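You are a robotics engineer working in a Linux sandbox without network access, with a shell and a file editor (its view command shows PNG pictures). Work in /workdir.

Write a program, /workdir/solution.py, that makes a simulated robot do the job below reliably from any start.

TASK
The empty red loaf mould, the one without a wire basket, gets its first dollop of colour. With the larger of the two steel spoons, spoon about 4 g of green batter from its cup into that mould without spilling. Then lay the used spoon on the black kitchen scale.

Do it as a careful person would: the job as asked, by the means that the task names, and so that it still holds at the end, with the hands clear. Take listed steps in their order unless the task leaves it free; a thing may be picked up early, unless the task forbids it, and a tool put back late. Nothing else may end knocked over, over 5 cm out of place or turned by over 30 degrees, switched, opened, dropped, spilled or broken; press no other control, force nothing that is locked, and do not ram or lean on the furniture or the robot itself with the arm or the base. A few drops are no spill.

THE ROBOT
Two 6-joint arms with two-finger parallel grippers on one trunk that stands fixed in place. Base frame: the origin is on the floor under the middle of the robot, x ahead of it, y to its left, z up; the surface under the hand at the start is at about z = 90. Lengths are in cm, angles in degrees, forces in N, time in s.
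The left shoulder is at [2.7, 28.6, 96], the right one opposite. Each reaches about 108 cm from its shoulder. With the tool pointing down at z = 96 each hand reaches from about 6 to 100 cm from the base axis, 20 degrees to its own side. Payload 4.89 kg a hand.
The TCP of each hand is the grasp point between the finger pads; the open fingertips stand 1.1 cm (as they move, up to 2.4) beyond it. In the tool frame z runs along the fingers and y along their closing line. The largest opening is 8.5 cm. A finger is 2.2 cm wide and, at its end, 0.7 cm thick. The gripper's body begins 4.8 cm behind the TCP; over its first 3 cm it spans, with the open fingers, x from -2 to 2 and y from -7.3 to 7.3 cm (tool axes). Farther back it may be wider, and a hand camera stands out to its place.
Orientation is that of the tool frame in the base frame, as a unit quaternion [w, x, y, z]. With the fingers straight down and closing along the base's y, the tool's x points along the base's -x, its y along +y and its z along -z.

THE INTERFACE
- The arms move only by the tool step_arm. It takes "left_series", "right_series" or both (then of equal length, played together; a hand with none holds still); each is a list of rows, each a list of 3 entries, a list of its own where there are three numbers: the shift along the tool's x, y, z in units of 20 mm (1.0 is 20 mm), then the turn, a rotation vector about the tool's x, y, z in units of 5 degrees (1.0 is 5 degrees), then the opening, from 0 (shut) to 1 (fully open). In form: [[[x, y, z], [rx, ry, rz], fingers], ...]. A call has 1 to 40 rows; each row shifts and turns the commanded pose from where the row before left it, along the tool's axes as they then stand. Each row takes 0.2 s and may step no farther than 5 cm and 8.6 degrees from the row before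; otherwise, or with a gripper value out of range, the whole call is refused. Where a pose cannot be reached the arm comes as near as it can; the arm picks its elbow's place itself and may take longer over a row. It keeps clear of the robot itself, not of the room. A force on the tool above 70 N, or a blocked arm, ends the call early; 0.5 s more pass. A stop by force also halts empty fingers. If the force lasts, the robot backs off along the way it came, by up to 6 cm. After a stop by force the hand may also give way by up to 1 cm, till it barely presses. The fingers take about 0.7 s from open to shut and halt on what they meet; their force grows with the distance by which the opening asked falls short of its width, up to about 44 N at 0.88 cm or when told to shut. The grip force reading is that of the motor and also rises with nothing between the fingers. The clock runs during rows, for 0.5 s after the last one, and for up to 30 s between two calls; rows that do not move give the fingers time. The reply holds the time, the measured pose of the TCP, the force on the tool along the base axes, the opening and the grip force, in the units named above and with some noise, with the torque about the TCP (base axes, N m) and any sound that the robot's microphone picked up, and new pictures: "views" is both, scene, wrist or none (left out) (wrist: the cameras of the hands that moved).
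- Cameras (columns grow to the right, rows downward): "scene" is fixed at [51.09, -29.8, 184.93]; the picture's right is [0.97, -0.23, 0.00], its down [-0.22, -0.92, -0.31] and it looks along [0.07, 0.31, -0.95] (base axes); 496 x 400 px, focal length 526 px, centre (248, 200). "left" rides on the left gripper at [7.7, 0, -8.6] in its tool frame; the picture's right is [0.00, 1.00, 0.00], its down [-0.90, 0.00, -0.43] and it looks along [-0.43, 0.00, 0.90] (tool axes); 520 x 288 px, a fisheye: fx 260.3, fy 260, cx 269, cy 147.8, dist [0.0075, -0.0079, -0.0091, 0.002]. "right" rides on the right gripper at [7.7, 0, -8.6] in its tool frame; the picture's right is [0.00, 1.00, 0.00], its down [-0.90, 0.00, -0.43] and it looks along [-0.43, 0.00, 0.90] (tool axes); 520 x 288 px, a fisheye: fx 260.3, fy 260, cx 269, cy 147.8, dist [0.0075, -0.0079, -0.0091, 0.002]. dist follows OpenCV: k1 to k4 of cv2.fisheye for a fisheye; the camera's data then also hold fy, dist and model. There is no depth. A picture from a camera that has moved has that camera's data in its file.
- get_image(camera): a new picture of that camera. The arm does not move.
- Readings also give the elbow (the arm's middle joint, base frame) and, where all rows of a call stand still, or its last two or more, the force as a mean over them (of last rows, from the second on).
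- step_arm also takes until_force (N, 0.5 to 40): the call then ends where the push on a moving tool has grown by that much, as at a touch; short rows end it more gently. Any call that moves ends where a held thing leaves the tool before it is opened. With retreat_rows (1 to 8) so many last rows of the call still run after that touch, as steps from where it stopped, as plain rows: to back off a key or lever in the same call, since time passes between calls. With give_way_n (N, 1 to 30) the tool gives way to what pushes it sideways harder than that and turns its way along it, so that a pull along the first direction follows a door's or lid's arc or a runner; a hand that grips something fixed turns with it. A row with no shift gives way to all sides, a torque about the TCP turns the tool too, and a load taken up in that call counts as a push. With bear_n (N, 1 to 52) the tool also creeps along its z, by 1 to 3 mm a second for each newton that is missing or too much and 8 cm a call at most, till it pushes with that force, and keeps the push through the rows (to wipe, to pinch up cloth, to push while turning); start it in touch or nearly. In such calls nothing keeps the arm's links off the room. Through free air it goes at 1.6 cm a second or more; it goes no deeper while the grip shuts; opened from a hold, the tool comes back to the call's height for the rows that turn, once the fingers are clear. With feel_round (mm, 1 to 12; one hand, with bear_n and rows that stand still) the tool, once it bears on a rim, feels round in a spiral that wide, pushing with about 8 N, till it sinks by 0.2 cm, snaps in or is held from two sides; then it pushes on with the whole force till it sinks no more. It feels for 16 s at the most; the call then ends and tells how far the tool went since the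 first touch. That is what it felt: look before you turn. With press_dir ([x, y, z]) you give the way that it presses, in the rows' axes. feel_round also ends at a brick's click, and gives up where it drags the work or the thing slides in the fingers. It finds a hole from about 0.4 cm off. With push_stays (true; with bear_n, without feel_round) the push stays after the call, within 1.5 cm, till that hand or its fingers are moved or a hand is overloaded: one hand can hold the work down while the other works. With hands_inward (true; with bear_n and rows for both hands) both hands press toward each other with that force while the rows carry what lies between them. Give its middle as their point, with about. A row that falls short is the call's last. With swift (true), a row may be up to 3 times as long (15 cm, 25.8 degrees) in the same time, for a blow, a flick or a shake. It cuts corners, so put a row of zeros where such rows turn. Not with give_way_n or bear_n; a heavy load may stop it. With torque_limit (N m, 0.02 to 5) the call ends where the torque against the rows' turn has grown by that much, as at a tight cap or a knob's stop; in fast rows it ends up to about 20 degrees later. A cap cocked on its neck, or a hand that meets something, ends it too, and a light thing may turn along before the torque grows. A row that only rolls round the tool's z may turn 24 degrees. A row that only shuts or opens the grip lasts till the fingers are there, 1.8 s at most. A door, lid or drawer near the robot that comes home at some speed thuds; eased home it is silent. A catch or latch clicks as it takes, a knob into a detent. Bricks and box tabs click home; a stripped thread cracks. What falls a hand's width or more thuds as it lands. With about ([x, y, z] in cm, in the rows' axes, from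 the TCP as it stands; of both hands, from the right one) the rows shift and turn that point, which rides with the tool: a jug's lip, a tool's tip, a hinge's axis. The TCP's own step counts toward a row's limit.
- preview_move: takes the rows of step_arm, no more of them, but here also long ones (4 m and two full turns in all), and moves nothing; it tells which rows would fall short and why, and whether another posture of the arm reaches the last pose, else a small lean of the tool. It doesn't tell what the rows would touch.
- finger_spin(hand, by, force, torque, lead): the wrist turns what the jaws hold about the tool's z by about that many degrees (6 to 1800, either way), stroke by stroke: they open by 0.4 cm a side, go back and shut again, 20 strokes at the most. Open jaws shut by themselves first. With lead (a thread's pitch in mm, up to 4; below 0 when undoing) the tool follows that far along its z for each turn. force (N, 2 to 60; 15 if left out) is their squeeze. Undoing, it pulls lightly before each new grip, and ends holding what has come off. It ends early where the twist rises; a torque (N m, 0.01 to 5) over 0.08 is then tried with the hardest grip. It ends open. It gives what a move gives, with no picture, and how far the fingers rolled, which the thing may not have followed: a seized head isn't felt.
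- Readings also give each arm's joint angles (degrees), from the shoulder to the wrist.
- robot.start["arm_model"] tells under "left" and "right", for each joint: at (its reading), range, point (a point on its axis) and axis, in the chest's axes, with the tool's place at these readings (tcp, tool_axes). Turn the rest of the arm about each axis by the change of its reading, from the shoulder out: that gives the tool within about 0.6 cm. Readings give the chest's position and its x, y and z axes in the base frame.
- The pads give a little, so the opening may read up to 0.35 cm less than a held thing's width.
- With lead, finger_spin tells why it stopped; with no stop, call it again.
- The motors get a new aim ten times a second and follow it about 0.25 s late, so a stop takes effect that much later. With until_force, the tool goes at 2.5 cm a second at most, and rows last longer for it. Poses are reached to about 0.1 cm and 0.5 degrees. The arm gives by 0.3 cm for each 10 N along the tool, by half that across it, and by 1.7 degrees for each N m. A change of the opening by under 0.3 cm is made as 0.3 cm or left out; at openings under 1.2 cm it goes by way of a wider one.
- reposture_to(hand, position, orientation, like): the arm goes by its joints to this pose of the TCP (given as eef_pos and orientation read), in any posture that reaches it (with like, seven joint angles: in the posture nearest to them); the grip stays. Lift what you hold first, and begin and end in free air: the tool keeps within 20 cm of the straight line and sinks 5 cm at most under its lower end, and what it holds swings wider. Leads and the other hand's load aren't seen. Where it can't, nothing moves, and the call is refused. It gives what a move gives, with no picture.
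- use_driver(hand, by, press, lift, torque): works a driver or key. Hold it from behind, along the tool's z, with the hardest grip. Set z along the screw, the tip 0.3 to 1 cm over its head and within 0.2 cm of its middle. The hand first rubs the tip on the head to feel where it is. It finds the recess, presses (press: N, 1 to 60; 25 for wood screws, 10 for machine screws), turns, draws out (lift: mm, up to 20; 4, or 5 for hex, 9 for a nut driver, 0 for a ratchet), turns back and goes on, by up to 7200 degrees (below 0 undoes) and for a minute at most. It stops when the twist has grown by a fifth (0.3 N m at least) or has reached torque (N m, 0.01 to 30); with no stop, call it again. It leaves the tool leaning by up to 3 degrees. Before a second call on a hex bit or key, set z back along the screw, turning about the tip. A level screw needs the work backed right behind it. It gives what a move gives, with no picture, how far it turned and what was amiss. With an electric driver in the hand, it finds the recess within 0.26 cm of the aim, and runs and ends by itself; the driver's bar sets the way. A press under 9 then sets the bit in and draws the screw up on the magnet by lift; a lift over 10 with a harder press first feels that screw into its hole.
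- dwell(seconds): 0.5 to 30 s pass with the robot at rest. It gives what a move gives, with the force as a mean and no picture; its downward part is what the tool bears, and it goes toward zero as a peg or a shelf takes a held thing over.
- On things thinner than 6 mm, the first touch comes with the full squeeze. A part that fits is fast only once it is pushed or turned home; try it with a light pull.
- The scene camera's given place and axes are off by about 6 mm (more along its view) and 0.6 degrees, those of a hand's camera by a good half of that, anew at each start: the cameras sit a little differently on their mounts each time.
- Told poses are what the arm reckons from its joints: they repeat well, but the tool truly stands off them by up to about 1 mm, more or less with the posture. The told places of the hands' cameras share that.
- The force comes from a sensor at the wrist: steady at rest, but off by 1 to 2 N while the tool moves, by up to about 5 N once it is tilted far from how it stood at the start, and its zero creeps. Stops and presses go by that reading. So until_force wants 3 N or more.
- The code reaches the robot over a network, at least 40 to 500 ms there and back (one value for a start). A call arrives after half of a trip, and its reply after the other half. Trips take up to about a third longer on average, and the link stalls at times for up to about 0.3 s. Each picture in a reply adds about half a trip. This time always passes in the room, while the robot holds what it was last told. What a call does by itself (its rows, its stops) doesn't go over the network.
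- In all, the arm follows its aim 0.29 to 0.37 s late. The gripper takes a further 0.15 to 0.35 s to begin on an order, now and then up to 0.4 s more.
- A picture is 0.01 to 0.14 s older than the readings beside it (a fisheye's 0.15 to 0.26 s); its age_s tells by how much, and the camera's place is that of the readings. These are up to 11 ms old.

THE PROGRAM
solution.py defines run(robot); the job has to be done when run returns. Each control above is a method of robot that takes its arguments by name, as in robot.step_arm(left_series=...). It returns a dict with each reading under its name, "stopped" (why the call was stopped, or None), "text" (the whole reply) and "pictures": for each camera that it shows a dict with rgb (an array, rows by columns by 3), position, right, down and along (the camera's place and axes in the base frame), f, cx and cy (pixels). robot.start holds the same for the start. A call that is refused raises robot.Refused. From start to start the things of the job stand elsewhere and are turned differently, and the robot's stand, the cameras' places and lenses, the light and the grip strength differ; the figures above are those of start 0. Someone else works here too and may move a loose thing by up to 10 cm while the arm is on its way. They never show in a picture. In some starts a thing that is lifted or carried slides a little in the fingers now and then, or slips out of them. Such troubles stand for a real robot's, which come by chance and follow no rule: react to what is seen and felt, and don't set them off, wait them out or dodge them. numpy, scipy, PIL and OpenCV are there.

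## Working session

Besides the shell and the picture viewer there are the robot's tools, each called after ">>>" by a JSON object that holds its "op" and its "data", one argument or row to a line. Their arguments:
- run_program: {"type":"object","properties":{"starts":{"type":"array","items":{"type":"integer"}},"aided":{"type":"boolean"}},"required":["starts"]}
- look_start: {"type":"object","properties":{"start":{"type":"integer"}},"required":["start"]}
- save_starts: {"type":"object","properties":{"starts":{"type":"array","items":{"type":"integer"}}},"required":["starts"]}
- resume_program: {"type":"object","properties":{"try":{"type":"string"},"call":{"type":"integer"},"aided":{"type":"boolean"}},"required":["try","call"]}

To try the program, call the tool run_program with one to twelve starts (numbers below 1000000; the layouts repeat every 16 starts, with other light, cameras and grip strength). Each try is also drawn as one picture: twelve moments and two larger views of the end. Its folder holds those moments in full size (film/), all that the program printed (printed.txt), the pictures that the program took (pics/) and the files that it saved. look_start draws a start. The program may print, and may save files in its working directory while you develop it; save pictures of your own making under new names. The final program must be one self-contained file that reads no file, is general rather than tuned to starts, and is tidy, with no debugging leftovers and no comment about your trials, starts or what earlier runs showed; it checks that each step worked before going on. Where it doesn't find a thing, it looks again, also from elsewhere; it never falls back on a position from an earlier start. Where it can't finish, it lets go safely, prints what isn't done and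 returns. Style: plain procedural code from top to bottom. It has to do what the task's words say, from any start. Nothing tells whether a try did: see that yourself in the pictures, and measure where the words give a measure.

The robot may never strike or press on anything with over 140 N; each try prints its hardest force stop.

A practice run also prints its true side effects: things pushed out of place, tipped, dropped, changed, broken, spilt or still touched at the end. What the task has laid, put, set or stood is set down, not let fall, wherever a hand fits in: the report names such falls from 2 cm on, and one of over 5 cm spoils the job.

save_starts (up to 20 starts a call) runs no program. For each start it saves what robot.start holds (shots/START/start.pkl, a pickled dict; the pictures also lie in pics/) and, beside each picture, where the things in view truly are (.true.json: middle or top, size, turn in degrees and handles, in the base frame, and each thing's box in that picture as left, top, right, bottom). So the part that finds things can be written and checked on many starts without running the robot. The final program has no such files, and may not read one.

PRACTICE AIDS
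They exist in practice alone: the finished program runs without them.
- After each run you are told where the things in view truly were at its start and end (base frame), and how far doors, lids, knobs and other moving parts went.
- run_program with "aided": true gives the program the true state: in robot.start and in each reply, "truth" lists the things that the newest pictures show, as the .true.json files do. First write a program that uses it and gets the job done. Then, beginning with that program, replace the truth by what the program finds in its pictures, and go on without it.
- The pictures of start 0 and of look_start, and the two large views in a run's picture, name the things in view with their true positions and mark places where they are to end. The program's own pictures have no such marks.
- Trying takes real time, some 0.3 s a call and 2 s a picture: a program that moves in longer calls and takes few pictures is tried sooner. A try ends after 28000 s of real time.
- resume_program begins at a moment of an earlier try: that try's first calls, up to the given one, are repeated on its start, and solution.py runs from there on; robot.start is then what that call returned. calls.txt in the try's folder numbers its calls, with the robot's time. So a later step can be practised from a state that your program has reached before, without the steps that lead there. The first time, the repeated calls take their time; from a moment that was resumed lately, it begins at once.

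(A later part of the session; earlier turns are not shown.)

>>> {"op": "run_program", "data": {
  "starts": [18,24,5,29,32,33,36,38,39,42,44,47],
  "aided": true
}}

```text
start 18: the program ran to its end; ended at 200 s after 50 calls; force stops 0; side effects: none; picture: runs/015_start18/film.png
truly, at the start (base frame, cm): spoon middle [61.0, 44.5, 90.9], turned 16.0 degrees; cup of green batter middle [65.8, 7.6, 95.0], turned -41.0 degrees; empty loaf mould middle [84.1, -1.3, 94.7], turned 93.0 degrees; kitchen scale pan top [71.8, -32.0, 91.8], turned -90.0 degrees; kitchen scale tare button middle [61.4, -37.5, 91.9], slid to -0.0 (shut 0.0, open 0.2); kitchen scale middle [70.0, -32.0, 90.9], turned -90.0 degrees; pink spatula spoon middle [86.2, 25.8, 90.4], turned -47.0 degrees
truly, at the end (base frame, cm): spoon middle [71.8, -32.0, 92.7], turned -60.0 degrees; cup of green batter middle [65.8, 7.6, 95.0], turned -41.0 degrees; empty loaf mould middle [84.1, -1.3, 94.7], turned 93.0 degrees; kitchen scale pan top [71.8, -32.0, 91.8], turned -90.0 degrees; kitchen scale middle [70.0, -32.0, 90.9], turned -90.0 degrees; kitchen scale tare button middle [61.4, -37.5, 91.9], slid to -0.0 (shut 0.0, open 0.2); wire basket middle [101.4, 0.2, 95.7], turned -79.0 degrees; rainbow soap loaf middle [101.5, -0.1, 95.2]; loaf mould middle [101.5, 0.0, 95.3], turned -79.0 degrees; teal spatula spoon middle [93.0, -42.5, 90.4], turned 6.0 degrees
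truly, parts that move: kitchen scale tare button slides from 0 (shut) to 2 (open) mm: -0 at the start, -0 to -0 on the way, -0 at the end; top left drawer unit drawer slides from 0 (shut) to 475 (open) mm: 0 at the start, 0 to 0 on the way, 0 at the end; emulsifying disc turns from 0 (shut) to 360 (open) degrees: 0 at the start, 0 to 0 on the way, 0 at the end; second left drawer unit drawer slides from 0 (shut) to 475 (open) mm: 0 at the start, 0 to 0 on the way, 0 at the end
load 6.50; load 6.00; load 5.21; load 2.08; load 4.84; The spoon holds about 4.8 g of batter.
load 0.00; The batter is in the mould and the spoon lies on the scale.

start 24: the program ran to its end; ended at 182 s after 58 calls; force stops 0; side effects: dessert spoon is still touched; picture: runs/015_start24/film.png
truly, at the start (base frame, cm): spoon middle [94.1, 46.2, 90.9], turned 22.0 degrees; cup of green batter middle [65.6, 8.0, 95.0], turned 17.0 degrees; empty loaf mould middle [85.0, 5.0, 94.7], turned -90.0 degrees; kitchen scale pan top [76.8, -27.0, 91.8], turned -90.0 degrees; kitchen scale tare button middle [66.4, -32.5, 91.9], slid to -0.0 (shut 0.0, open 0.2); kitchen scale middle [75.0, -27.0, 90.9], turned -90.0 degrees
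truly, at the end (base frame, cm): spoon middle [61.1, 14.3, 108.4], turned -58.0 degrees; cup of green batter middle [66.8, 5.8, 95.0], turned 27.0 degrees; empty loaf mould middle [85.0, 5.0, 94.7], turned -90.0 degrees; kitchen scale pan top [76.8, -27.0, 91.8], turned -90.0 degrees; pink spatula spoon middle [91.2, 30.8, 90.4], turned -47.0 degrees
truly, parts that move: kitchen scale tare button slides from 0 (shut) to 2 (open) mm: -0 at the start, -0 to -0 on the way, -0 at the end; key of the stick blender slides from 0 (shut) to 3 (open) mm: -0 at the start, -0 to -0 on the way, -0 at the end; dial turns from 0 (shut) to 355 (open) degrees: 0 at the start, 0 to 0 on the way, 0 at the end; top left drawer unit drawer slides from 0 (shut) to 475 (open) mm: 0 at the start, 0 to 0 on the way, 0 at the end; second left drawer unit drawer slides from 0 (shut) to 475 (open) mm: 0 at the start, 0 to 0 on the way, 0 at the end; hot plate stir dial turns from 0 (shut) to 180 (open) degrees: 0 at the start, 0 to 0 on the way, 0 at the end
FAKE cup of green batter [1.3 7.7 0. ]
load 0.00; load 0.00; load 0.00; load 0.00; Giving up: the arm has no room to work with the spoon
While letting go: the arm has no room to work with the spoon
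While letting go: a pose is out of reach
Not done: spooning the batter into the mould.
Not done: laying the spoon on the scale.

start 5: the program ran to its end; ended at 238 s after 79 calls; force stops 0; side effects: none; picture: runs/015_start5/film.png
truly, at the start (base frame, cm): spoon middle [63.6, 46.0, 90.9], turned 42.0 degrees; cup of green batter middle [63.3, 18.0, 95.0], turned -171.0 degrees; empty loaf mould middle [85.0, 5.0, 94.7], turned -90.0 degrees; kitchen scale pan top [76.8, -27.0, 91.8], turned -90.0 degrees; kitchen scale tare button middle [66.4, -32.5, 91.9], slid to -0.0 (shut 0.0, open 0.2); kitchen scale middle [75.0, -27.0, 90.9], turned -90.0 degrees
truly, at the end (base frame, cm): spoon middle [77.2, -27.3, 92.7], turned -49.0 degrees; cup of green batter middle [63.4, 17.9, 95.0], turned -171.0 degrees; empty loaf mould middle [85.0, 5.0, 94.7], turned -90.0 degrees; kitchen scale pan top [76.8, -27.0, 91.8], turned -90.0 degrees; kitchen scale middle [75.0, -27.0, 90.9], turned -90.0 degrees; kitchen scale tare button middle [66.4, -32.5, 91.9], slid to -0.0 (shut 0.0, open 0.2); wire basket middle [106.4, 5.2, 95.7], turned -79.0 degrees; rainbow soap loaf middle [106.5, 5.0, 95.2]; loaf mould middle [106.5, 5.0, 95.3], turned -79.0 degrees; teal spatula spoon middle [98.0, -37.5, 90.4], turned 6.0 degrees
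truly, parts that move: kitchen scale tare button slides from 0 (shut) to 2 (open) mm: -0 at the start, -0 to -0 on the way, -0 at the end; top left drawer unit drawer slides from 0 (shut) to 475 (open) mm: 0 at the start, 0 to 0 on the way, 0 at the end; emulsifying disc turns from 0 (shut) to 360 (open) degrees: 0 at the start, 0 to 0 on the way, 0 at the end
Setback: the spoon has slipped out of the fingers
FAKE kitchen scale [4.7 6.8 6.6]
Setback: the spoon has slipped out of the fingers
Setback: the spoon has slipped out of the fingers
Setback: the spoon has slipped out of the fingers
load 5.40; load 4.62; The spoon holds about 4.6 g of batter.
load 0.00; The batter is in the mould and the spoon lies on the scale.

start 29: the program ran to its end; ended at 248 s after 80 calls; force stops 0; side effects: none; picture: runs/015_start29/film.png
truly, at the start (base frame, cm): spoon middle [72.0, 46.1, 90.9], turned -38.0 degrees; cup of green batter middle [66.1, 12.1, 95.0], turned -167.0 degrees; empty loaf mould middle [90.0, 10.0, 94.7], turned -90.0 degrees; kitchen scale pan top [81.8, -22.0, 91.8], turned -90.0 degrees; kitchen scale tare button middle [71.4, -27.5, 91.9], slid to -0.0 (shut 0.0, open 0.2); kitchen scale middle [80.0, -22.0, 90.9], turned -90.0 degrees
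truly, at the end (base frame, cm): spoon middle [81.2, -22.0, 92.7], turned -70.0 degrees; cup of green batter middle [66.3, 7.5, 95.0], turned -161.0 degrees; empty loaf mould middle [90.0, 10.0, 94.7], turned -90.0 degrees; kitchen scale pan top [81.8, -22.0, 91.8], turned -90.0 degrees; kitchen scale middle [80.0, -22.0, 90.9], turned -90.0 degrees; kitchen scale tare button middle [71.4, -27.5, 91.9], slid to -0.0 (shut 0.0, open 0.2)
truly, parts that move: kitchen scale tare button slides from 0 (shut) to 2 (open) mm: -0 at the start, -0 to -0 on the way, -0 at the end; top left drawer unit drawer slides from 0 (shut) to 475 (open) mm: 0 at the start, 0 to 0 on the way, 0 at the end
Setback: the spoon has slipped out of the fingers
FAKE kitchen scale [ 7.4  2.7 -1.2]
Setback: the spoon has slipped out of the fingers
load 1.94; load 0.00; load 0.00; load 0.00; load 0.00; load 0.00; load 0.00; load 0.00; Giving up: the spoon does not bring up the right amount of batter
Not done: spooning the batter into the mould.

start 32: the program ran to its end; ended at 151 s after 44 calls; force stops 0; side effects: spoon was let fall 3 cm into its place; picture: runs/015_start32/film.png
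truly, at the start (base frame, cm): spoon middle [58.9, 10.6, 90.9], turned 74.0 degrees; cup of green batter middle [60.5, -10.1, 95.0], turned 85.0 degrees; empty loaf mould middle [78.4, -0.5, 94.7], turned -98.0 degrees; kitchen scale pan top [71.8, -27.0, 91.8], turned -90.0 degrees; kitchen scale tare button middle [61.4, -32.5, 91.9], slid to -0.0 (shut 0.0, open 0.2); kitchen scale middle [70.0, -27.0, 90.9], turned -90.0 degrees
truly, at the end (base frame, cm): spoon middle [71.5, -25.4, 92.7], turned -60.0 degrees; cup of green batter middle [60.5, -10.2, 95.0], turned 85.0 degrees; empty loaf mould middle [78.4, -0.5, 94.7], turned -98.0 degrees; kitchen scale pan top [71.8, -27.0, 91.8], turned -90.0 degrees; kitchen scale middle [70.0, -27.0, 90.9], turned -90.0 degrees; kitchen scale tare button middle [61.4, -32.5, 91.9], slid to -0.0 (shut 0.0, open 0.2); wire basket middle [101.4, 5.2, 95.7], turned -79.0 degrees; rainbow soap loaf middle [101.5, 4.9, 95.2]; loaf mould middle [101.5, 5.0, 95.3], turned -79.0 degrees; teal spatula spoon middle [93.0, -37.5, 90.4], turned 6.0 degrees
truly, parts that move: kitchen scale tare button slides from 0 (shut) to 2 (open) mm: -0 at the start, -0 to -0 on the way, -0 at the end
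load 4.90; load 3.88; The spoon holds about 3.9 g of batter.
load 0.00; Setback: the spoon has slipped out of the fingers
The batter is in the mould and the spoon lies on the scale.

start 33: the program ran to its end; ended at 167 s after 55 calls; force stops 0; side effects: none; picture: runs/015_start33/film.png
truly, at the start (base frame, cm): spoon middle [78.7, 62.1, 90.9], turned -85.0 degrees; cup of green batter middle [70.3, 10.9, 95.0], turned -167.0 degrees; empty loaf mould middle [83.8, 6.6, 94.7], turned 93.0 degrees; kitchen scale pan top [76.8, -22.0, 91.8], turned -90.0 degrees; kitchen scale tare button middle [66.4, -27.5, 91.9], slid to -0.0 (shut 0.0, open 0.2); kitchen scale middle [75.0, -22.0, 90.9], turned -90.0 degrees
truly, at the end (base frame, cm): spoon middle [76.8, -21.3, 92.7], turned -70.0 degrees; cup of green batter middle [70.3, 10.9, 95.0], turned -166.0 degrees; empty loaf mould middle [83.8, 6.6, 94.7], turned 93.0 degrees; kitchen scale pan top [76.8, -22.0, 91.8], turned -90.0 degrees; kitchen scale middle [75.0, -22.0, 90.9], turned -90.0 degrees; kitchen scale tare button middle [66.4, -27.5, 91.9], slid to -0.0 (shut 0.0, open 0.2); lid middle [65.0, -90.5, 110.6], turned -110.0 degrees; wire basket middle [106.4, 10.2, 95.7], turned -79.0 degrees; rainbow soap loaf middle [106.5, 10.0, 95.2]; loaf mould middle [106.5, 10.0, 95.3], turned -79.0 degrees
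truly, parts that move: kitchen scale tare button slides from 0 (shut) to 2 (open) mm: -0 at the start, -0 to -0 on the way, -0 at the end; key of the stick blender slides from 0 (shut) to 3 (open) mm: -0 at the start, -0 to -0 on the way, -0 at the end; top left drawer unit drawer slides from 0 (shut) to 475 (open) mm: 0 at the start, 0 to 0 on the way, 0 at the end; dial turns from 0 (shut) to 355 (open) degrees: 0 at the start, 0 to 0 on the way, 0 at the end; second left drawer unit drawer slides from 0 (shut) to 475 (open) mm: 0 at the start, 0 to 0 on the way, 0 at the end
Setback: the spoon has slipped out of the fingers
load 6.32; load 5.40; load 4.11; The spoon holds about 4.1 g of batter.
load 0.00; The batter is in the mould and the spoon lies on the scale.

start 36: the program ran to its end; ended at 180 s after 51 calls; force stops 0; side effects: none; picture: runs/015_start36/film.png
truly, at the start (base frame, cm): spoon middle [80.8, 50.6, 90.9], turned 131.0 degrees; cup of green batter middle [69.4, 7.3, 95.0], turned -161.0 degrees; empty loaf mould middle [87.9, 1.0, 94.7], turned -91.0 degrees; kitchen scale pan top [76.8, -27.0, 91.8], turned -90.0 degrees; kitchen scale tare button middle [66.4, -32.5, 91.9], slid to -0.0 (shut 0.0, open 0.2); kitchen scale middle [75.0, -27.0, 90.9], turned -90.0 degrees
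truly, at the end (base frame, cm): spoon middle [77.1, -27.2, 92.7], turned -50.0 degrees; cup of green batter middle [69.4, 7.3, 95.0], turned -161.0 degrees; empty loaf mould middle [87.9, 1.0, 94.7], turned -91.0 degrees; kitchen scale pan top [76.8, -27.0, 91.8], turned -90.0 degrees; kitchen scale middle [75.0, -27.0, 90.9], turned -90.0 degrees; kitchen scale tare button middle [66.4, -32.5, 91.9], slid to -0.0 (shut 0.0, open 0.2); wire basket middle [106.4, 5.2, 95.7], turned -79.0 degrees; rainbow soap loaf middle [106.5, 4.9, 95.2]; loaf mould middle [106.5, 5.0, 95.3], turned -79.0 degrees
truly, parts that move: kitchen scale tare button slides from 0 (shut) to 2 (open) mm: -0 at the start, -0 to -0 on the way, -0 at the end; key of the stick blender slides from 0 (shut) to 3 (open) mm: -0 at the start, -0 to -0 on the way, -0 at the end; top left drawer unit drawer slides from 0 (shut) to 475 (open) mm: 0 at the start, 0 to 0 on the way, 0 at the end; dial turns from 0 (shut) to 355 (open) degrees: 0 at the start, 0 to 0 on the way, 0 at the end; second left drawer unit drawer slides from 0 (shut) to 475 (open) mm: 0 at the start, 0 to 0 on the way, 0 at the end
FAKE cup of green batter [3.4 9.2 0. ]
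load 6.58; load 4.79; load 3.83; The spoon holds about 3.8 g of batter.
load 0.00; The batter is in the mould and the spoon lies on the scale.

start 38: the program ran to its end; ended at 579 s after 176 calls; force stops 0; side effects: something was spilt; picture: runs/015_start38/film.png
truly, at the start (base frame, cm): spoon middle [74.3, 46.2, 90.9], turned 14.0 degrees; cup of green batter middle [66.8, 12.3, 95.0], turned -42.0 degrees; empty loaf mould middle [81.7, -2.3, 94.7], turned -84.0 degrees; kitchen scale pan top [76.8, -32.0, 91.8], turned -90.0 degrees; kitchen scale tare button middle [66.4, -37.5, 91.9], slid to -0.0 (shut 0.0, open 0.2)
truly, at the end (base frame, cm): spoon middle [76.9, 11.2, 98.0], turned -12.0 degrees; cup of green batter middle [66.6, 12.6, 95.0], turned -42.0 degrees; empty loaf mould middle [81.7, -2.3, 94.7], turned -84.0 degrees; kitchen scale pan top [76.8, -32.0, 91.8], turned -90.0 degrees; pink spatula spoon middle [91.2, 25.8, 90.4], turned -47.0 degrees; rainbow soap loaf middle [106.5, -0.1, 95.2]; wire basket middle [106.4, 0.2, 95.7], turned -79.0 degrees; loaf mould middle [106.5, 0.0, 95.3], turned -79.0 degrees; kitchen scale middle [75.0, -32.0, 90.9], turned -90.0 degrees
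truly, parts that move: kitchen scale tare button slides from 0 (shut) to 2 (open) mm: -0 at the start, -0 to -0 on the way, -0 at the end; top left drawer unit drawer slides from 0 (shut) to 475 (open) mm: 0 at the start, 0 to 0 on the way, 0 at the end; dial turns from 0 (shut) to 355 (open) degrees: 0 at the start, 0 to 0 on the way, 0 at the end; second left drawer unit drawer slides from 0 (shut) to 475 (open) mm: 0 at the start, 0 to 0 on the way, 0 at the end
FAKE empty mould [-0.4  9.9  2.9]
Setback: the spoon has slipped out of the fingers
Setback: the spoon has slipped out of the fingers
load 5.73; load 3.64; The spoon holds about 3.6 g of batter.
Setback: the spoon has slipped out of the fingers
Setback: the hand fell short of its aim
Setback: the hand fell short of its aim
Setback: the hand fell short of its aim
Setback: the hand fell short of its aim
Setback: the hand fell short of its aim
Setback: the hand fell short of its aim
Setback: the hand fell short of its aim
Giving up: the large spoon was not found
Not done: spooning the batter into the mould.
Not done: laying the spoon on the scale.

start 39: the program ran to its end; ended at 202 s after 59 calls; force stops 0; side effects: none; picture: runs/015_start39/film.png
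truly, at the start (base frame, cm): spoon middle [90.7, 48.2, 90.9], turned 31.0 degrees; cup of green batter middle [69.3, -9.2, 95.0], turned 135.0 degrees; empty loaf mould middle [85.0, 5.0, 94.7], turned -90.0 degrees; kitchen scale pan top [76.8, -27.0, 91.8], turned -90.0 degrees; kitchen scale tare button middle [66.4, -32.5, 91.9], slid to -0.0 (shut 0.0, open 0.2); kitchen scale middle [75.0, -27.0, 90.9], turned -90.0 degrees
truly, at the end (base frame, cm): spoon middle [77.3, -26.5, 92.7], turned -63.0 degrees; cup of green batter middle [69.3, -9.2, 95.0], turned 135.0 degrees; empty loaf mould middle [85.0, 5.0, 94.7], turned -90.0 degrees; kitchen scale pan top [76.8, -27.0, 91.8], turned -90.0 degrees; kitchen scale middle [75.0, -27.0, 90.9], turned -90.0 degrees; kitchen scale tare button middle [66.4, -32.5, 91.9], slid to -0.0 (shut 0.0, open 0.2); wire basket middle [106.4, 5.2, 95.7], turned -79.0 degrees; rainbow soap loaf middle [106.5, 4.9, 95.2]; loaf mould middle [106.5, 5.0, 95.3], turned -79.0 degrees
truly, parts that move: kitchen scale tare button slides from 0 (shut) to 2 (open) mm: -0 at the start, -0 to -0 on the way, -0 at the end; dial turns from 0 (shut) to 355 (open) degrees: 0 at the start, 0 to 0 on the way, 0 at the end; top left drawer unit drawer slides from 0 (shut) to 475 (open) mm: 0 at the start, 0 to 0 on the way, 0 at the end; second left drawer unit drawer slides from 0 (shut) to 475 (open) mm: 0 at the start, 0 to 0 on the way, 0 at the end; hot plate stir dial turns from 0 (shut) to 180 (open) degrees: 0 at the start, 0 to 0 on the way, 0 at the end
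Setback: the spoon is no longer where it was seen
load 6.54; load 6.41; load 6.67; load 3.28; The spoon holds about 3.3 g of batter.
load 0.00; Setback: the spoon did not come to rest where it should
Setback: the spoon has slipped out of the fingers
The batter is in the mould and the spoon lies on the scale.

start 42: the program ran to its end; ended at 178 s after 50 calls; force stops 0; side effects: none; picture: runs/015_start42/film.png
truly, at the start (base frame, cm): spoon middle [77.1, 56.3, 90.9], turned -177.0 degrees; cup of green batter middle [56.0, 5.0, 95.0], turned 93.0 degrees; empty loaf mould middle [80.9, 6.6, 94.7], turned 87.0 degrees; kitchen scale pan top [71.8, -22.0, 91.8], turned -90.0 degrees; kitchen scale tare button middle [61.4, -27.5, 91.9], slid to -0.0 (shut 0.0, open 0.2); kitchen scale middle [70.0, -22.0, 90.9], turned -90.0 degrees
truly, at the end (base frame, cm): spoon middle [72.0, -21.8, 92.7], turned -71.0 degrees; cup of green batter middle [56.0, 5.0, 95.0], turned 93.0 degrees; empty loaf mould middle [80.9, 6.6, 94.7], turned 87.0 degrees; kitchen scale pan top [71.8, -22.0, 91.8], turned -90.0 degrees; kitchen scale middle [70.0, -22.0, 90.9], turned -90.0 degrees; kitchen scale tare button middle [61.4, -27.5, 91.9], slid to -0.0 (shut 0.0, open 0.2); wire basket middle [101.4, 10.2, 95.7], turned -79.0 degrees; rainbow soap loaf middle [101.5, 10.0, 95.2]; loaf mould middle [101.5, 10.0, 95.3], turned -79.0 degrees
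truly, parts that move: kitchen scale tare button slides from 0 (shut) to 2 (open) mm: -0 at the start, -0 to -0 on the way, -0 at the end; dial turns from 0 (shut) to 355 (open) degrees: 0 at the start, 0 to 0 on the way, 0 at the end; second left drawer unit drawer slides from 0 (shut) to 475 (open) mm: 0 at the start, 0 to 0 on the way, 0 at the end
FAKE cup of green batter [-1.1  6.7  0. ]
load 5.11; load 5.11; load 4.78; load 3.84; The spoon holds about 3.8 g of batter.
load 0.00; The batter is in the mould and the spoon lies on the scale.

start 44: the program ran to its end; ended at 182 s after 51 calls; force stops 0; side effects: none; picture: runs/015_start44/film.png
truly, at the start (base frame, cm): spoon middle [72.2, 35.8, 90.9], turned 55.0 degrees; cup of green batter middle [61.0, 12.2, 95.0], turned -17.0 degrees; empty loaf mould middle [82.0, 1.7, 94.7], turned 91.0 degrees; kitchen scale pan top [76.8, -27.0, 91.8], turned -90.0 degrees
truly, at the end (base frame, cm): spoon middle [76.8, -26.9, 92.7], turned -70.0 degrees; cup of green batter middle [61.1, 12.1, 95.0], turned -17.0 degrees; empty loaf mould middle [82.0, 1.7, 94.7], turned 91.0 degrees; kitchen scale pan top [76.8, -27.0, 91.8], turned -90.0 degrees; kitchen scale middle [75.0, -27.0, 90.9], turned -90.0 degrees; kitchen scale tare button middle [66.4, -32.5, 91.9], slid to -0.0 (shut 0.0, open 0.2); wire basket middle [106.4, 5.2, 95.7], turned -79.0 degrees; rainbow soap loaf middle [106.5, 4.9, 95.2]; loaf mould middle [106.5, 5.0, 95.3], turned -79.0 degrees
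truly, parts that move: kitchen scale tare button slides from 0 (shut) to 2 (open) mm: -0 at the start, -0 to -0 on the way, -0 at the end
load 5.02; load 5.60; load 4.11; The spoon holds about 4.1 g of batter.
load 0.00; Setback: the spoon did not come to rest where it should
The batter is in the mould and the spoon lies on the scale.

start 47: the program ran to its end; ended at 112 s after 30 calls; force stops 0; side effects: none; picture: runs/015_start47/film.png
truly, at the start (base frame, cm): spoon middle [65.5, 34.7, 90.9], turned 40.0 degrees; cup of green batter middle [65.3, -4.5, 95.0], turned 3.0 degrees; empty loaf mould middle [84.8, -2.6, 94.7], turned 103.0 degrees; kitchen scale pan top [76.8, -32.0, 91.8], turned -90.0 degrees; kitchen scale tare button middle [66.4, -37.5, 91.9], slid to -0.0 (shut 0.0, open 0.2); kitchen scale middle [75.0, -32.0, 90.9], turned -90.0 degrees
truly, at the end (base frame, cm): spoon middle [65.5, 34.7, 90.9], turned 40.0 degrees; cup of green batter middle [65.3, -4.5, 95.0], turned 3.0 degrees; empty loaf mould middle [84.8, -2.6, 94.7], turned 103.0 degrees; kitchen scale pan top [76.8, -32.0, 91.8], turned -90.0 degrees; pink spatula spoon middle [91.2, 25.8, 90.4], turned -47.0 degrees; rainbow soap loaf middle [106.5, -0.1, 95.2]; wire basket middle [106.4, 0.2, 95.7], turned -79.0 degrees; loaf mould middle [106.5, 0.0, 95.3], turned -79.0 degrees; kitchen scale middle [75.0, -32.0, 90.9], turned -90.0 degrees
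truly, parts that move: kitchen scale tare button slides from 0 (shut) to 2 (open) mm: -0 at the start, -0 to -0 on the way, -0 at the end; dial turns from 0 (shut) to 355 (open) degrees: 0 at the start, 0 to 0 on the way, 0 at the end
Giving up: the large spoon was not found
Not done: spooning the batter into the mould.
Not done: laying the spoon on the scale.
```

```bash
cd /workdir; for s in 5 29 38; do echo "== $s"; grep -vE "^find scene|^shift|find hand (kitchen|empty|cup)" runs/015_start$s/log.txt | cut -c1-165 | sed 's/stopped in row/stop/; s/ (left hand): the force on the tool changed//' | head -60; done
```

```text
== 5
find hand large spoon [63.66 45.88 41.52] 0.39 next 0.20 err [ 0.06 -0.12] -0.5 tilt 0
near large spoon [64.04 46.05 41.71] 0.69 err [0.44 0.05] -0.3 tilt 0
  t 55.3 [64.28 46.17 92.38] open 3.04 0.1 F [-0.9, 0.3, 1.0] stop 15
  t 58.8 [64.29 46.29 92.58] open 0.72 35.3 F [0.0, 0.3, -0.3] None
set_down [69.88 45.67 92.6 ] lean 0
  t 75.3 [69.86 45.62 95.68] open 3.0 0.0 F [-0.3, 0.2, 0.4] None
find hand large spoon [ 69.72  45.74 311.73] 0.33 next 0.08 err [ 0.52 -0.46] -0.3 tilt 4
near large spoon [ 69.25  45.92 312.21] 0.63 err [ 0.05 -0.28] 0.2 tilt 4
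  t 89.5 [66.46 48.97 92.54] open 3.0 0.0 F [-0.9, 0.9, 0.4] stop 15
  t 92.9 [66.45 48.98 92.73] open 1.0 36.8 F [-0.8, 1.1, -0.5] None
  t 95.8 [66.46 49.04 95.78] open 1.0 36.8 F [-0.6, 1.1, -1.1] None
hold t 95.8 True [-0.22 -0.07  0.06  0.48 -0.97  3.34] 0.68 open 1.0 centre err [-0.05  0.01  0.12] tilt 4 est 4
FAKE kitchen scale [4.74 6.8  6.6 ]
  t 101.8 [ 63.56  42.63 104.02] open 3.0 0.0 F [-0.8, 0.6, -0.3] None
find hand large spoon [ 67.3   46.34 314.74] 0.27 next 0.08 err [ 0.5  -0.66] -1.3 tilt 17
near large spoon [ 66.91  46.59 316.16] 0.58 err [ 0.11 -0.41] 0.2 tilt 17
  t 114.9 [63.9  49.53 92.53] open 3.0 0.4 F [-1.2, 1.5, 0.6] stop 15
  t 118.4 [63.88 49.5  92.79] open 1.0 36.6 F [-0.9, 1.3, -0.1] None
  t 123.5 [63.94 49.43 95.74] open 3.0 0.1 F [-0.8, 1.4, -0.5] None
find hand large spoon [ 67.21  47.3  319.07] 0.32 next 0.13 err [0.21 0.  ] 1.1 tilt 14
near large spoon [ 67.11  47.3  319.06] 0.58 err [ 0.11 -0.  ] 1.1 tilt 14
  t 139.2 [63.9  50.04 92.54] open 3.0 0.1 F [-1.1, 1.5, 1.2] stop 14
  t 142.7 [64.03 50.02 92.74] open 1.0 36.8 F [-1.2, 1.4, 0.2] None
  t 147.9 [63.89 50.03 95.8 ] open 3.0 0.1 F [-1.3, 1.4, -0.5] None
find hand large spoon [ 66.92  46.95 315.65] 0.38 next 0.14 err [ 0.52 -0.25] -0.3 tilt 0
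near large spoon [ 66.73  46.8  315.95] 0.63 err [ 0.33 -0.4 ] -0.1 tilt 0
  t 161.9 [63.77 49.72 92.53] open 3.0 0.1 F [-0.6, 0.9, 0.9] stop 15
  t 165.3 [63.74 49.62 92.75] open 0.96 36.7 F [-0.2, 1.7, -0.4] None
  t 168.2 [63.77 49.73 95.76] open 0.96 37.1 F [-0.9, 1.1, -0.7] None
hold t 168.2 True [-0.45 -0.07  0.01  0.   -0.34  4.55] 0.66 open 0.96 centre err [ 0.07 -0.09  0.03] tilt 2 est 5
hold t 172.2 True [-0.68 -0.19 -0.08  0.16  2.39  4.58] 0.61 open 0.92 centre err [ 0.06 -0.26  0.1 ] tilt 4 est 3
near cup of green batter [63.42 17.72  0.  ] 0.81 err [ 0.12 -0.28] 0.0 tilt 0
hold t 181.9 True [-0.3  -0.18 -0.07 -0.04  4.59  0.02] 0.65 open 0.92 centre err [ 0.27 -0.56  0.03] tilt 2 est 5
load 5.40 0.59
hold t 184.4 True [-0.47 -0.14 -0.11 -0.49  3.91  4.32] 0.63 open 0.92 centre err [ 0.22 -0.35 -0.06] tilt 3 est 4
near cup of green batter [63.45 17.68  0.  ] 0.85 err [ 0.05 -0.22] 0.0 tilt 0
hold t 191.4 True [-0.69 -0.07 -0.12 -0.54  4.95  7.04] 0.57 open 0.92 centre err [ 0.19 -0.27  0.1 ] tilt 2 est 3
load 4.62 0.64
hold t 195.3 True [-0.62 -0.03 -0.08 -0.72  5.74  6.37] 0.58 open 0.92 centre err [ 0.24 -0.29  0.08] tilt 5 est 1
near empty mould [85.19  4.68 89.93] 0.76 err [ 0.19 -0.32] -0.1 tilt 0
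hold t 208.8 True [-0.91 -0.14  0.01  0.    3.25  1.85] 0.54 open 0.92 centre err [-0.02 -0.12  0.23] tilt 4 est 5
load 0.00 0.19
dollop True 208.8
hold t 213.1 True [-0.49 -0.11 -0.   -0.07  6.89  4.7 ] 0.60 open 0.92 centre err [ 0.32 -0.43  0.13] tilt 1 est 4
near kitchen scale [ 80.27 -20.5    5.77] 0.01 err [5.27 6.5 ] 5.8 tilt 0
hold t 223.3 True [-1.27 -0.08 -0.11 -0.16  5.45  3.4 ] 0.75 open 0.92 centre err [-0.06  0.02  0.12] tilt 2 est 2
near kitchen scale [ 75.36 -27.37  -0.47] 0.81 err [ 0.36 -0.37] -0.5 tilt 0
set_down [ 75.34 -24.91  94.61] lean 46
  t 230.8 [ 75.4  -24.89  94.68] open 0.92 36.8 F [-0.7, 0.7, -0.4] None
  t 232.9 [ 75.4  -24.89  94.68] open 2.96 0.0 F [-0.7, 0.7, -0.4] None
find hand large spoon [ 77.45 -27.78 310.57] 0.78 next 0.35 err [ 0.25 -0.48] -0.4 tilt 0
== 29
find hand large spoon [ 72.09  45.86 321.56] 0.33 next 0.12 err [ 0.09 -0.24] -0.4 tilt 0
near large spoon [ 72.    45.92 321.46] 0.65 err [-0.   -0.18] -0.5 tilt 0
  t 42.8 [68.76 48.56 92.5 ] open 2.97 0.1 F [3.3, -2.0, 2.8] stop 15
  t 46.0 [68.68 48.46 92.76] open 1.01 40.6 F [3.1, -1.5, 1.8] None
  t 50.8 [68.74 48.54 95.76] open 3.0 0.1 F [2.6, -1.2, 1.1] None
find hand large spoon [ 71.8   45.82 321.24] 0.34 next 0.09 err [ 0.3  -0.48] -0.8 tilt 4
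near large spoon [ 71.41  46.05 322.31] 0.68 err [-0.09 -0.25] 0.3 tilt 4
  t 63.5 [68.16 48.54 92.5 ] open 3.0 0.1 F [2.9, -1.8, 2.5] stop 14
  t 66.8 [68.13 48.53 92.76] open 1.01 41.2 F [3.0, -1.1, 1.1] None
  t 69.4 [68.1  48.65 95.7 ] open 1.01 40.8 F [3.1, -1.0, 0.9] None
hold t 69.4 True [ 0.32 -0.06 -0.07  0.28  1.28 14.2 ] 0.58 open 1.01 centre err [ 0.28 -0.34 -0.08] tilt 3 est 15
set_down [68.99 48.94 92.66] lean 42
  t 76.2 [69.06 48.97 92.72] open 1.01 41.2 F [2.6, -1.8, 2.4] None
  t 78.2 [69.02 48.93 92.84] open 2.97 0.1 F [1.8, -2.3, 5.5] None
find hand large spoon [ 71.86  45.98 322.3 ] 0.27 next 0.12 err [-0.04 -0.12] 0.3 tilt 14
near large spoon [ 71.93  46.   323.66] 0.61 err [ 0.03 -0.1 ] 1.7 tilt 14
  t 91.3 [68.58 48.52 92.51] open 2.97 0.1 F [3.0, -1.7, 2.4] stop 14
  t 94.3 [68.55 48.42 92.74] open 1.01 40.7 F [3.4, -1.1, 1.5] None
  t 96.9 [68.58 48.49 95.77] open 1.01 40.4 F [2.9, -1.4, 0.5] None
hold t 96.9 True [ 0.15 -0.13  0.32 -2.4   2.48 -6.4 ] 0.58 open 1.01 centre err [ 0.12 -0.22  0.14] tilt 11 est 7
FAKE kitchen scale [ 7.45  2.65 -1.2 ]
  t 101.9 [ 67.42  45.3  104.33] open 3.0 0.1 F [3.2, -0.6, 1.0] None
find hand large spoon [ 70.77  46.43 318.11] 0.25 next 0.12 err [ 0.47 -0.67] 0.1 tilt 14
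near large spoon [ 70.53  46.73 318.91] 0.65 err [ 0.23 -0.37] 0.9 tilt 14
  t 114.2 [67.47 49.52 92.5 ] open 3.0 0.3 F [3.3, -1.2, 3.2] stop 15
  t 117.3 [67.39 49.45 92.77] open 0.95 40.8 F [3.1, -1.7, 2.0] None
  t 119.9 [67.41 49.45 95.77] open 0.95 40.3 F [3.7, -1.2, 0.8] None
hold t 119.9 True [-0.48 -0.08  0.4  -0.99  0.17  2.38] 0.50 open 0.95 centre err [-0.05  0.03  0.39] tilt 13 est 2
hold t 124.2 True [-0.42 -0.19 -0.12 -2.19 -0.9  -9.56] 0.63 open 0.95 centre err [-0.06 -0.04 -0.03] tilt 15 est 12
near cup of green batter [66.17 11.89  0.  ] 0.84 err [ 0.07 -0.21] 0.0 tilt 0
hold t 134.6 True [ -0.18  -0.21   0.03  -2.92   1.18 -12.24] 0.59 open 0.95 centre err [ 0.08 -0.31 -0.04] tilt 3 est 3
load 1.94 0.57
hold t 136.8 True [-0.26 -0.04  0.02 -3.78  0.92 -9.85] 0.62 open 0.95 centre err [ 0.1  -0.23 -0.01] tilt 1 est 3
near cup of green batter [66.16 11.82  0.  ] 0.80 err [ 0.06 -0.18] 0.0 tilt 0
hold t 146.3 True [ -0.3   -0.06  -0.18  -5.03   0.1  -16.61] 0.54 open 0.95 centre err [ 0.1  -0.12 -0.15] tilt 6 est 7
load 0.00 0.44
hold t 148.7 True [ -0.33  -0.09   0.09  -4.76   1.28 -16.3 ] 0.60 open 0.95 centre err [ 0.01 -0.16  0.07] tilt 0 est 1
near cup of green batter [66.13 11.76  0.  ] 0.91 err [ 0.03 -0.24] 0.0 tilt 0
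hold t 158.2 False [ -0.33  -0.09   0.09  -4.76   1.28 -16.3 ] 0.28 open 0.28 centre err [ 0.3   0.01 -0.11] tilt 71 est 0
load 0.00 0.09
hold t 160.3 True [ -1.47   0.12   0.09  -2.41   1.5  -18.04] 0.32 open 0.28 centre err [-0.24  1.06 -0.07] tilt 71 est 2
near cup of green batter [66.13 11.74  0.  ] 0.76 err [ 0.03 -0.16] 0.0 tilt 0
hold t 169.8 True [ -1.91  -0.09  -0.09   0.03   2.66 -21.09] 0.33 open 0.28 centre err [-0.5   1.36 -0.11] tilt 70 est 3
load 0.00 0.12
hold t 172.0 True [ -0.55   0.01  -0.01  -0.59  16.03 -12.94] 0.30 open 0.28 centre err [ 0.48  0.5  -0.58] tilt 67 est 15
near cup of green batter [66.04 11.13  0.  ] 0.69 err [-0.06 -0.17] 0.0 tilt 0
hold t 182.6 False [ -0.55   0.01  -0.01  -0.59  16.03 -12.94] 0.20 open 0.28 centre err [ 0.58  0.34 -0.59] tilt 73 est 0
load 0.00 0.03
hold t 184.5 False [ -0.55   0.01  -0.01  -0.59  16.03 -12.94] 0.19 open 0.28 centre err [ 0.53  0.39 -0.59] tilt 73 est 0
near cup of green batter [66.12  9.79  0.  ] 0.74 err [-0.08 -0.11] 0.0 tilt 0
hold t 194.1 False [ -0.55   0.01  -0.01  -0.59  16.03 -12.94] 0.22 open 0.28 centre err [ 0.58  0.34 -0.61] tilt 74 est 0
load 0.00 0.09
hold t 196.3 False [ -0.55   0.01  -0.01  -0.59  16.03 -12.94] 0.24 open 0.28 centre err [ 0.53  0.3  -0.51] tilt 74 est 0
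near cup of green batter [66.25  8.67  0.  ] 0.71 err [-0.15 -0.03] 0.0 tilt 0
hold t 205.6 False [ -0.55   0.01  -0.01  -0.59  16.03 -12.94] 0.26 open 0.28 centre err [ 0.51  0.25 -0.54] tilt 74 est 0
load 0.00 0.09
hold t 207.8 False [ -0.55   0.01  -0.01  -0.59  16.03 -12.94] 0.21 open 0.28 centre err [ 0.59  0.37 -0.54] tilt 74 est 0
near cup of green batter [66.23  8.01  0.  ] 0.78 err [-0.17 -0.09] 0.0 tilt 0
hold t 217.3 False [ -0.55   0.01  -0.01  -0.59  16.03 -12.94] 0.24 open 0.28 centre err [ 0.54  0.34 -0.59] tilt 74 est 0
load 0.00 0.08
== 38
find hand large spoon [73.92 46.03 13.76] 0.39 next 0.12 err [-0.38 -0.17] -0.2 tilt 0
near large spoon [74.17 46.18 13.86] 0.65 err [-0.13 -0.02] -0.1 tilt 0
  t 46.5 [74.45 46.33 92.37] open 3.0 0.1 F [0.5, -0.3, 1.3] stop 15
  t 49.7 [74.46 46.2  92.59] open 0.76 43.5 F [0.2, -0.5, 0.1] None
set_down [76.13 45.82 92.6 ] lean 0
  t 59.0 [76.11 45.88 92.58] open 0.76 44.1 F [0.4, -0.2, 0.7] None
  t 61.0 [76.11 45.87 92.58] open 3.0 0.3 F [-0.3, -0.7, 0.5] None
find hand large spoon [ 75.81  45.83 315.6 ] 0.41 next 0.13 err [-0.19 -0.17] -0.4 tilt 0
near large spoon [ 75.78  45.84 315.98] 0.67 err [-0.22 -0.16] -0.0 tilt 0
  t 79.5 [72.78 48.82 92.54] open 3.0 0.7 F [-1.2, -1.5, 2.4] stop 14
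  t 82.5 [72.78 48.66 92.73] open 1.01 44.0 F [-0.8, -0.9, 1.6] None
  t 85.2 [72.84 48.71 95.79] open 1.01 43.4 F [-0.6, -1.3, 0.7] None
hold t 85.2 True [ 0.04 -0.29 -0.05  1.64 -0.06  4.48] 0.70 open 1.01 centre err [-0.2  -0.25 -0.02] tilt 6 est 4
FAKE empty mould [-0.35  9.94  2.93]
  t 90.5 [ 70.41  43.7  104.41] open 3.0 0.1 F [-0.8, -1.1, 1.5] None
find hand large spoon [ 73.68  48.22 314.82] 0.47 next 0.12 err [-0.32 -0.18] 0.8 tilt 14
near large spoon [ 73.78  48.33 313.21] 0.60 err [-0.22 -0.07] -0.8 tilt 14
  t 102.7 [70.97 51.43 92.54] open 3.0 0.1 F [-0.4, -1.9, 2.5] stop 15
  t 106.0 [70.92 51.41 92.78] open 1.01 44.0 F [-0.1, -1.0, 1.0] None
  t 111.0 [70.93 51.29 95.78] open 3.0 0.1 F [-0.9, -1.0, 1.4] None
find hand large spoon [ 72.63  47.71 308.93] 0.39 next 0.11 err [-0.17 -0.29] -0.1 tilt 17
near large spoon [ 72.62  47.97 308.87] 0.51 err [-0.18 -0.03] -0.1 tilt 17
  t 123.8 [69.99 51.27 92.54] open 3.0 0.3 F [-0.8, -0.9, 1.9] stop 15
  t 126.8 [70.07 51.18 92.8 ] open 1.01 43.6 F [-0.6, -1.1, 1.1] None
  t 129.5 [69.97 51.12 95.74] open 1.01 43.7 F [-0.6, -1.3, 0.6] None
hold t 129.5 True [ 0.37 -0.05 -0.13  0.2   2.51 32.1 ] 0.56 open 1.01 centre err [ 0.13 -0.36 -0.16] tilt 18 est 32
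set_down [70.58 51.38 92.65] lean 42
  t 136.7 [70.6  51.37 92.73] open 0.29 38.9 F [-0.6, -0.4, 1.0] None
  t 138.9 [70.6  51.37 92.87] open 3.0 0.1 F [-1.2, -1.2, 4.7] None
find hand large spoon [ 73.07  47.97 329.39] 0.38 next 0.13 err [-0.23 -0.43] -0.6 tilt 17
near large spoon [ 73.13  48.12 328.83] 0.55 err [-0.17 -0.28] -1.2 tilt 17
  t 152.0 [69.61 50.28 92.54] open 3.0 0.3 F [-0.7, -1.7, 2.7] stop 15
  t 155.2 [69.63 50.29 92.76] open 1.01 44.2 F [-0.3, -1.7, 2.6] None
  t 157.8 [69.54 50.22 95.73] open 1.01 43.5 F [-0.8, -1.8, 0.9] None
hold t 157.8 True [ 0.62 -0.03 -0.16  0.61  3.51 25.93] 0.45 open 1.01 centre err [ 0.4  -0.48 -0.34] tilt 18 est 26
set_down [69.87 50.7  92.65] lean 42
  t 165.0 [69.88 50.7  92.73] open 1.01 43.7 F [-0.7, -1.7, 2.3] None
  t 167.2 [69.91 50.69 92.86] open 2.96 0.0 F [-0.5, -2.0, 4.9] None
find hand large spoon [ 72.8   47.8  331.91] 0.43 next 0.14 err [-0.4 -0.3] -1.1 tilt 17
near large spoon [ 73.05  47.74 332.61] 0.52 err [-0.15 -0.36] -0.4 tilt 17
  t 180.6 [69.26 49.69 92.54] open 2.93 0.1 F [0.0, -1.6, 2.3] stop 15
  t 183.8 [69.35 49.61 92.75] open 1.01 44.0 F [-0.5, -1.8, 1.8] None
  t 186.5 [69.4  49.68 95.75] open 1.01 43.9 F [-0.6, -1.9, 0.8] None
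hold t 186.5 True [ 0.31  0.01 -0.09  0.45  1.99 28.91] 0.50 open 1.01 centre err [ 0.24 -0.3  -0.19] tilt 18 est 28
set_down [69.48 50.38 92.65] lean 42
  t 193.8 [69.51 50.37 92.73] open 1.01 43.5 F [-0.8, -1.4, 2.1] None
  t 195.8 [69.49 50.34 92.88] open 2.96 0.0 F [-0.9, -1.8, 4.5] None
find hand large spoon [ 72.87  47.71 335.58] 0.48 next 0.11 err [-0.13 -0.49] 0.6 tilt 0
near large spoon [ 72.86  47.99 335.07] 0.58 err [-0.14 -0.21] 0.1 tilt 0
  t 209.1 [69.14 49.74 92.55] open 2.93 0.0 F [-0.6, -2.4, 2.7] stop 15
  t 212.1 [68.99 49.74 92.76] open 1.04 44.2 F [-0.7, -1.9, 1.9] None
  t 214.8 [69.18 49.73 95.78] open 1.04 43.7 F [-0.3, -1.7, 0.8] None
hold t 214.8 True [ 0.1  -0.23  0.11  0.8   0.19  2.29] 0.65 open 1.04 centre err [-0.17 -0.16  0.14] tilt 4 est 2
hold t 219.0 True [ 0.07 -0.29 -0.03  1.11 -0.49  1.41] 0.67 open 1.04 centre err [-0.31 -0.12 -0.04] tilt 2 est 1
near cup of green batter [66.61 12.13  0.  ] 0.95 err [-0.19 -0.17] 0.0 tilt 0
hold t 228.5 True [-1.54 -0.25 -0.34  0.13  9.41  0.78] 0.55 open 0.87 centre err [-0.23 -0.09  0.05] tilt 11 est 10
load 5.73 0.86
hold t 231.3 True [-1.4  -0.14  0.09 -0.01 12.28 10.12] 0.46 open 0.87 centre err [-0.17 -0.07  0.33] tilt 3 est 10
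near cup of green batter [66.38 12.38  0.  ] 0.91 err [-0.22 -0.22] 0.0 tilt 0
hold t 238.3 True [-1.74 -0.09 -0.   -0.33 14.15  8.89] 0.48 open 0.84 centre err [-0.08 -0.07  0.25] tilt 7 est 2
```

```bash
cd /workdir; f() { grep -vE "^find scene|^shift|find hand (kitchen|empty|cup)" runs/015_start$1/log.txt | cut -c1-165 | sed 's/stopped in row/stop/; s/ (left hand): the force on the tool changed//; s/centre err.*tilt/tilt/'; }; echo == 38; f 38 | sed -n 61,70p; echo == 24;  f 24 | grep -vE "^near cup" | head -40; for s in 32 39 44; do echo == $s; f $s | tail -12; done
```

```text
== 38
load 3.64 0.80
hold t 241.4 True [-2.23 -0.21  0.02  0.5  15.35  5.96] 0.56 open 0.8 tilt 6 est 3
near empty mould [80.4   7.49 96.83] 0.40 err [-1.3   9.79] 0.8 tilt 0
  t 256.2 [ 75.92  13.5  103.66] open 3.0 0.1 F [-0.8, -1.4, 1.4] None
find hand large spoon [89.2  62.6  94.72] 0.12 next 0.08 err [12.3 51.4] 106.7 tilt 54
find hand large spoon [ 57.45 -38.06 279.  ] 0.11 next 0.09 err [-19.45 -49.26] -69.0 tilt 54
  t 280.9 [ 40.51  39.11 111.77] open 3.0 0.1 F [-0.9, -2.0, 1.2] None
find hand large spoon [89.11 62.66 94.64] 0.11 next 0.09 err [12.21 51.46] 106.6 tilt 54
find hand large spoon [ 57.47 -38.1  278.25] 0.10 next 0.09 err [-19.43 -49.3 ] -69.7 tilt 54
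  t 304.3 [ 40.43  39.67 111.39] open 3.0 0.1 F [-0.4, -1.8, 1.2] None
== 24
find hand large spoon [93.87 46.   22.28] 0.38 next 0.14 err [-0.23 -0.2 ] 0.3 tilt 0
near large spoon [93.59 46.14 21.  ] 0.62 err [-0.51 -0.06] -1.0 tilt 0
  t 54.5 [93.14 45.92 92.53] open 2.97 0.0 F [-0.6, 0.0, -0.6] stop 15
  t 57.4 [93.05 45.96 92.75] open 0.81 34.0 F [-0.8, 0.2, -2.0] None
set_down [93.5  46.37 92.83] lean 20
  t 66.6 [93.5  46.38 92.73] open 0.81 33.8 F [-1.3, 0.2, -0.6] None
  t 68.7 [93.5  46.38 92.73] open 2.97 0.0 F [-1.3, 0.0, -0.8] None
find hand large spoon [ 93.8   45.6  314.05] 0.30 next 0.09 err [-0.4  0.1] -0.9 tilt 4
near large spoon [ 93.91  45.52 313.93] 0.63 err [-0.29  0.02] -1.1 tilt 4
  t 86.6 [91.08 48.52 92.47] open 2.97 0.0 F [-1.8, 1.0, -1.4] stop 14
  t 89.5 [90.98 48.54 92.66] open 1.04 33.9 F [-2.2, 0.3, -2.1] None
  t 91.8 [91.04 48.48 95.77] open 1.04 33.5 F [-2.4, 0.5, -2.7] None
hold t 91.8 True [ 0.4   0.01  0.    0.13  1.25 13.11] 0.49 open 1.04 tilt 5 est 13
set_down [91.37 49.01 92.67] lean 42
  t 98.2 [91.4  48.99 92.65] open 1.04 33.9 F [-2.6, 0.9, -1.6] None
  t 100.1 [91.41 49.01 92.78] open 3.0 0.1 F [-2.2, -0.2, 1.0] None
find hand large spoon [ 93.86  45.75 315.13] 0.26 next 0.12 err [-0.44  0.05] -0.9 tilt 14
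near large spoon [ 94.18  45.76 314.39] 0.53 err [-0.12  0.06] -1.6 tilt 14
  t 114.7 [91.29 48.67 92.45] open 3.0 0.0 F [-2.1, 0.3, -1.9] stop 14
  t 117.6 [91.27 48.7  92.67] open 1.01 33.8 F [-2.3, 0.7, -1.9] None
  t 120.0 [91.29 48.71 95.75] open 1.01 34.0 F [-2.0, 0.6, -2.9] None
hold t 120.0 True [ 0.39 -0.07 -0.2  -2.19  6.84  3.57] 0.40 open 1.01 tilt 14 est 8
FAKE cup of green batter [1.3  7.71 0.  ]
hold t 124.8 True [  0.11  -0.15  -0.2   -4.34   1.24 -16.48] 0.67 open 1.01 tilt 22 est 20
hold t 132.4 True [-0.68  0.05  0.07 -0.71  4.95 -2.19] 0.37 open 0.28 tilt 72 est 14
hold t 142.8 False [-0.68  0.05  0.07 -0.71  4.95 -2.19] 0.29 open 0.28 tilt 87 est 0
load 0.00 0.05
hold t 144.8 False [-0.68  0.05  0.07 -0.71  4.95 -2.19] 0.28 open 0.28 tilt 87 est 0
hold t 154.2 False [-0.68  0.05  0.07 -0.71  4.95 -2.19] 0.27 open 0.28 tilt 87 est 0
load 0.00 0.05
hold t 156.2 False [-0.68  0.05  0.07 -0.71  4.95 -2.19] 0.25 open 0.28 tilt 88 est 0
hold t 165.5 True [-1.68 -0.04  0.01  0.26 34.26 14.3 ] 0.33 open 0.28 tilt 88 est 33
load 0.00 0.43
hold t 169.2 False [-1.68 -0.04  0.01  0.26 34.26 14.3 ] 0.26 open 0.28 tilt 99 est 0
hold t 178.6 True [-0.58 -0.12  0.05  0.09 58.98  3.51] 0.37 open 0.28 tilt 97 est 26
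load 0.00 0.40
set_down [90.98 49.22 90.94] lean 99
== 32
load 3.88 0.77
hold t 118.6 True [-0.25  0.05  0.01  0.53 10.11 -0.4 ] 0.59 open 0.97 tilt 1 est 2
near empty mould [78.7  -0.66 82.52] 0.74 err [ 0.3  -0.16] 0.5 tilt 0
hold t 131.9 True [-0.92  0.03  0.02  0.86 17.3   1.87] 0.63 open 0.94 tilt 9 est 8
load 0.00 0.17
dollop True 131.9
hold t 136.7 True [-0.96  0.09 -0.05  0.55 24.36  1.44] 0.72 open 0.94 tilt 6 est 7
near kitchen scale [ 70.37 -27.16  -0.18] 0.91 err [ 0.37 -0.16] -0.2 tilt 0
set_down [ 70.59 -24.54  97.69] lean 44
  t 143.6 [ 70.57 -24.57  98.39] open 0.0 16.4 F [2.6, 0.8, 0.3] None
  t 146.0 [ 70.57 -24.57  98.39] open 2.99 0.0 F [2.6, 0.8, 0.4] None
find hand large spoon [ 71.81 -25.78 300.88] 0.59 next 0.28 err [ 0.31 -0.38] 0.9 tilt 14
== 39
load 0.00 0.15
dollop True 171.4
hold t 176.3 True [-2.78 -0.16 -0.06  0.16 24.43  2.07] 0.61 open 0.79 tilt 8 est 6
near kitchen scale [ 75.08 -27.25  -0.87] 0.91 err [ 0.08 -0.25] -0.9 tilt 0
set_down [ 76.46 -26.08  97.84] lean 44
  t 183.4 [ 76.42 -25.99  96.69] open 0.79 37.0 F [-0.7, 0.6, 1.1] None
hold t 188.1 True [-2.64  0.01  0.04 -0.65 15.69  4.86] 0.48 open 0.79 tilt 9 est 9
near kitchen scale [ 75.06 -27.23  -0.76] 0.97 err [ 0.06 -0.23] -0.8 tilt 0
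set_down [ 76.22 -25.78  96.47] lean 44
  t 195.5 [ 76.22 -25.78  96.09] open 0.0 27.0 F [-0.7, 0.5, 0.7] None
  t 197.5 [ 76.22 -25.78  96.09] open 3.0 0.1 F [-0.6, 0.7, 0.7] None
find hand large spoon [ 76.97 -26.59 298.03] 0.69 next 0.32 err [-0.33 -0.09] 1.0 tilt 14
== 44
load 0.00 0.10
dollop True 149.8
hold t 154.5 True [-1.27 -0.22 -0.08  0.1  14.4  -0.2 ] 0.69 open 0.92 tilt 1 est 4
near kitchen scale [ 74.89 -27.07  -0.34] 0.92 err [-0.11 -0.07] -0.3 tilt 0
set_down [ 74.97 -24.7   96.51] lean 42
  t 161.3 [ 74.92 -24.66  95.28] open 0.92 34.5 F [0.3, 0.5, 1.5] None
hold t 165.8 True [-1.8  -0.15 -0.15 -0.26 10.07  4.88] 0.63 open 0.88 tilt 5 est 7
near kitchen scale [ 74.92 -27.09  -0.28] 0.84 err [-0.08 -0.09] -0.3 tilt 0
set_down [ 76.13 -24.54  95.32] lean 46
  t 174.4 [ 76.1  -24.48  94.91] open 0.84 34.8 F [1.1, -0.5, 0.9] None
  t 176.6 [ 76.1  -24.48  94.91] open 2.92 0.0 F [1.0, -0.3, 0.3] None
find hand large spoon [ 76.68 -26.88 290.09] 0.77 next 0.19 err [-0.12  0.02] 0.1 tilt 0
```

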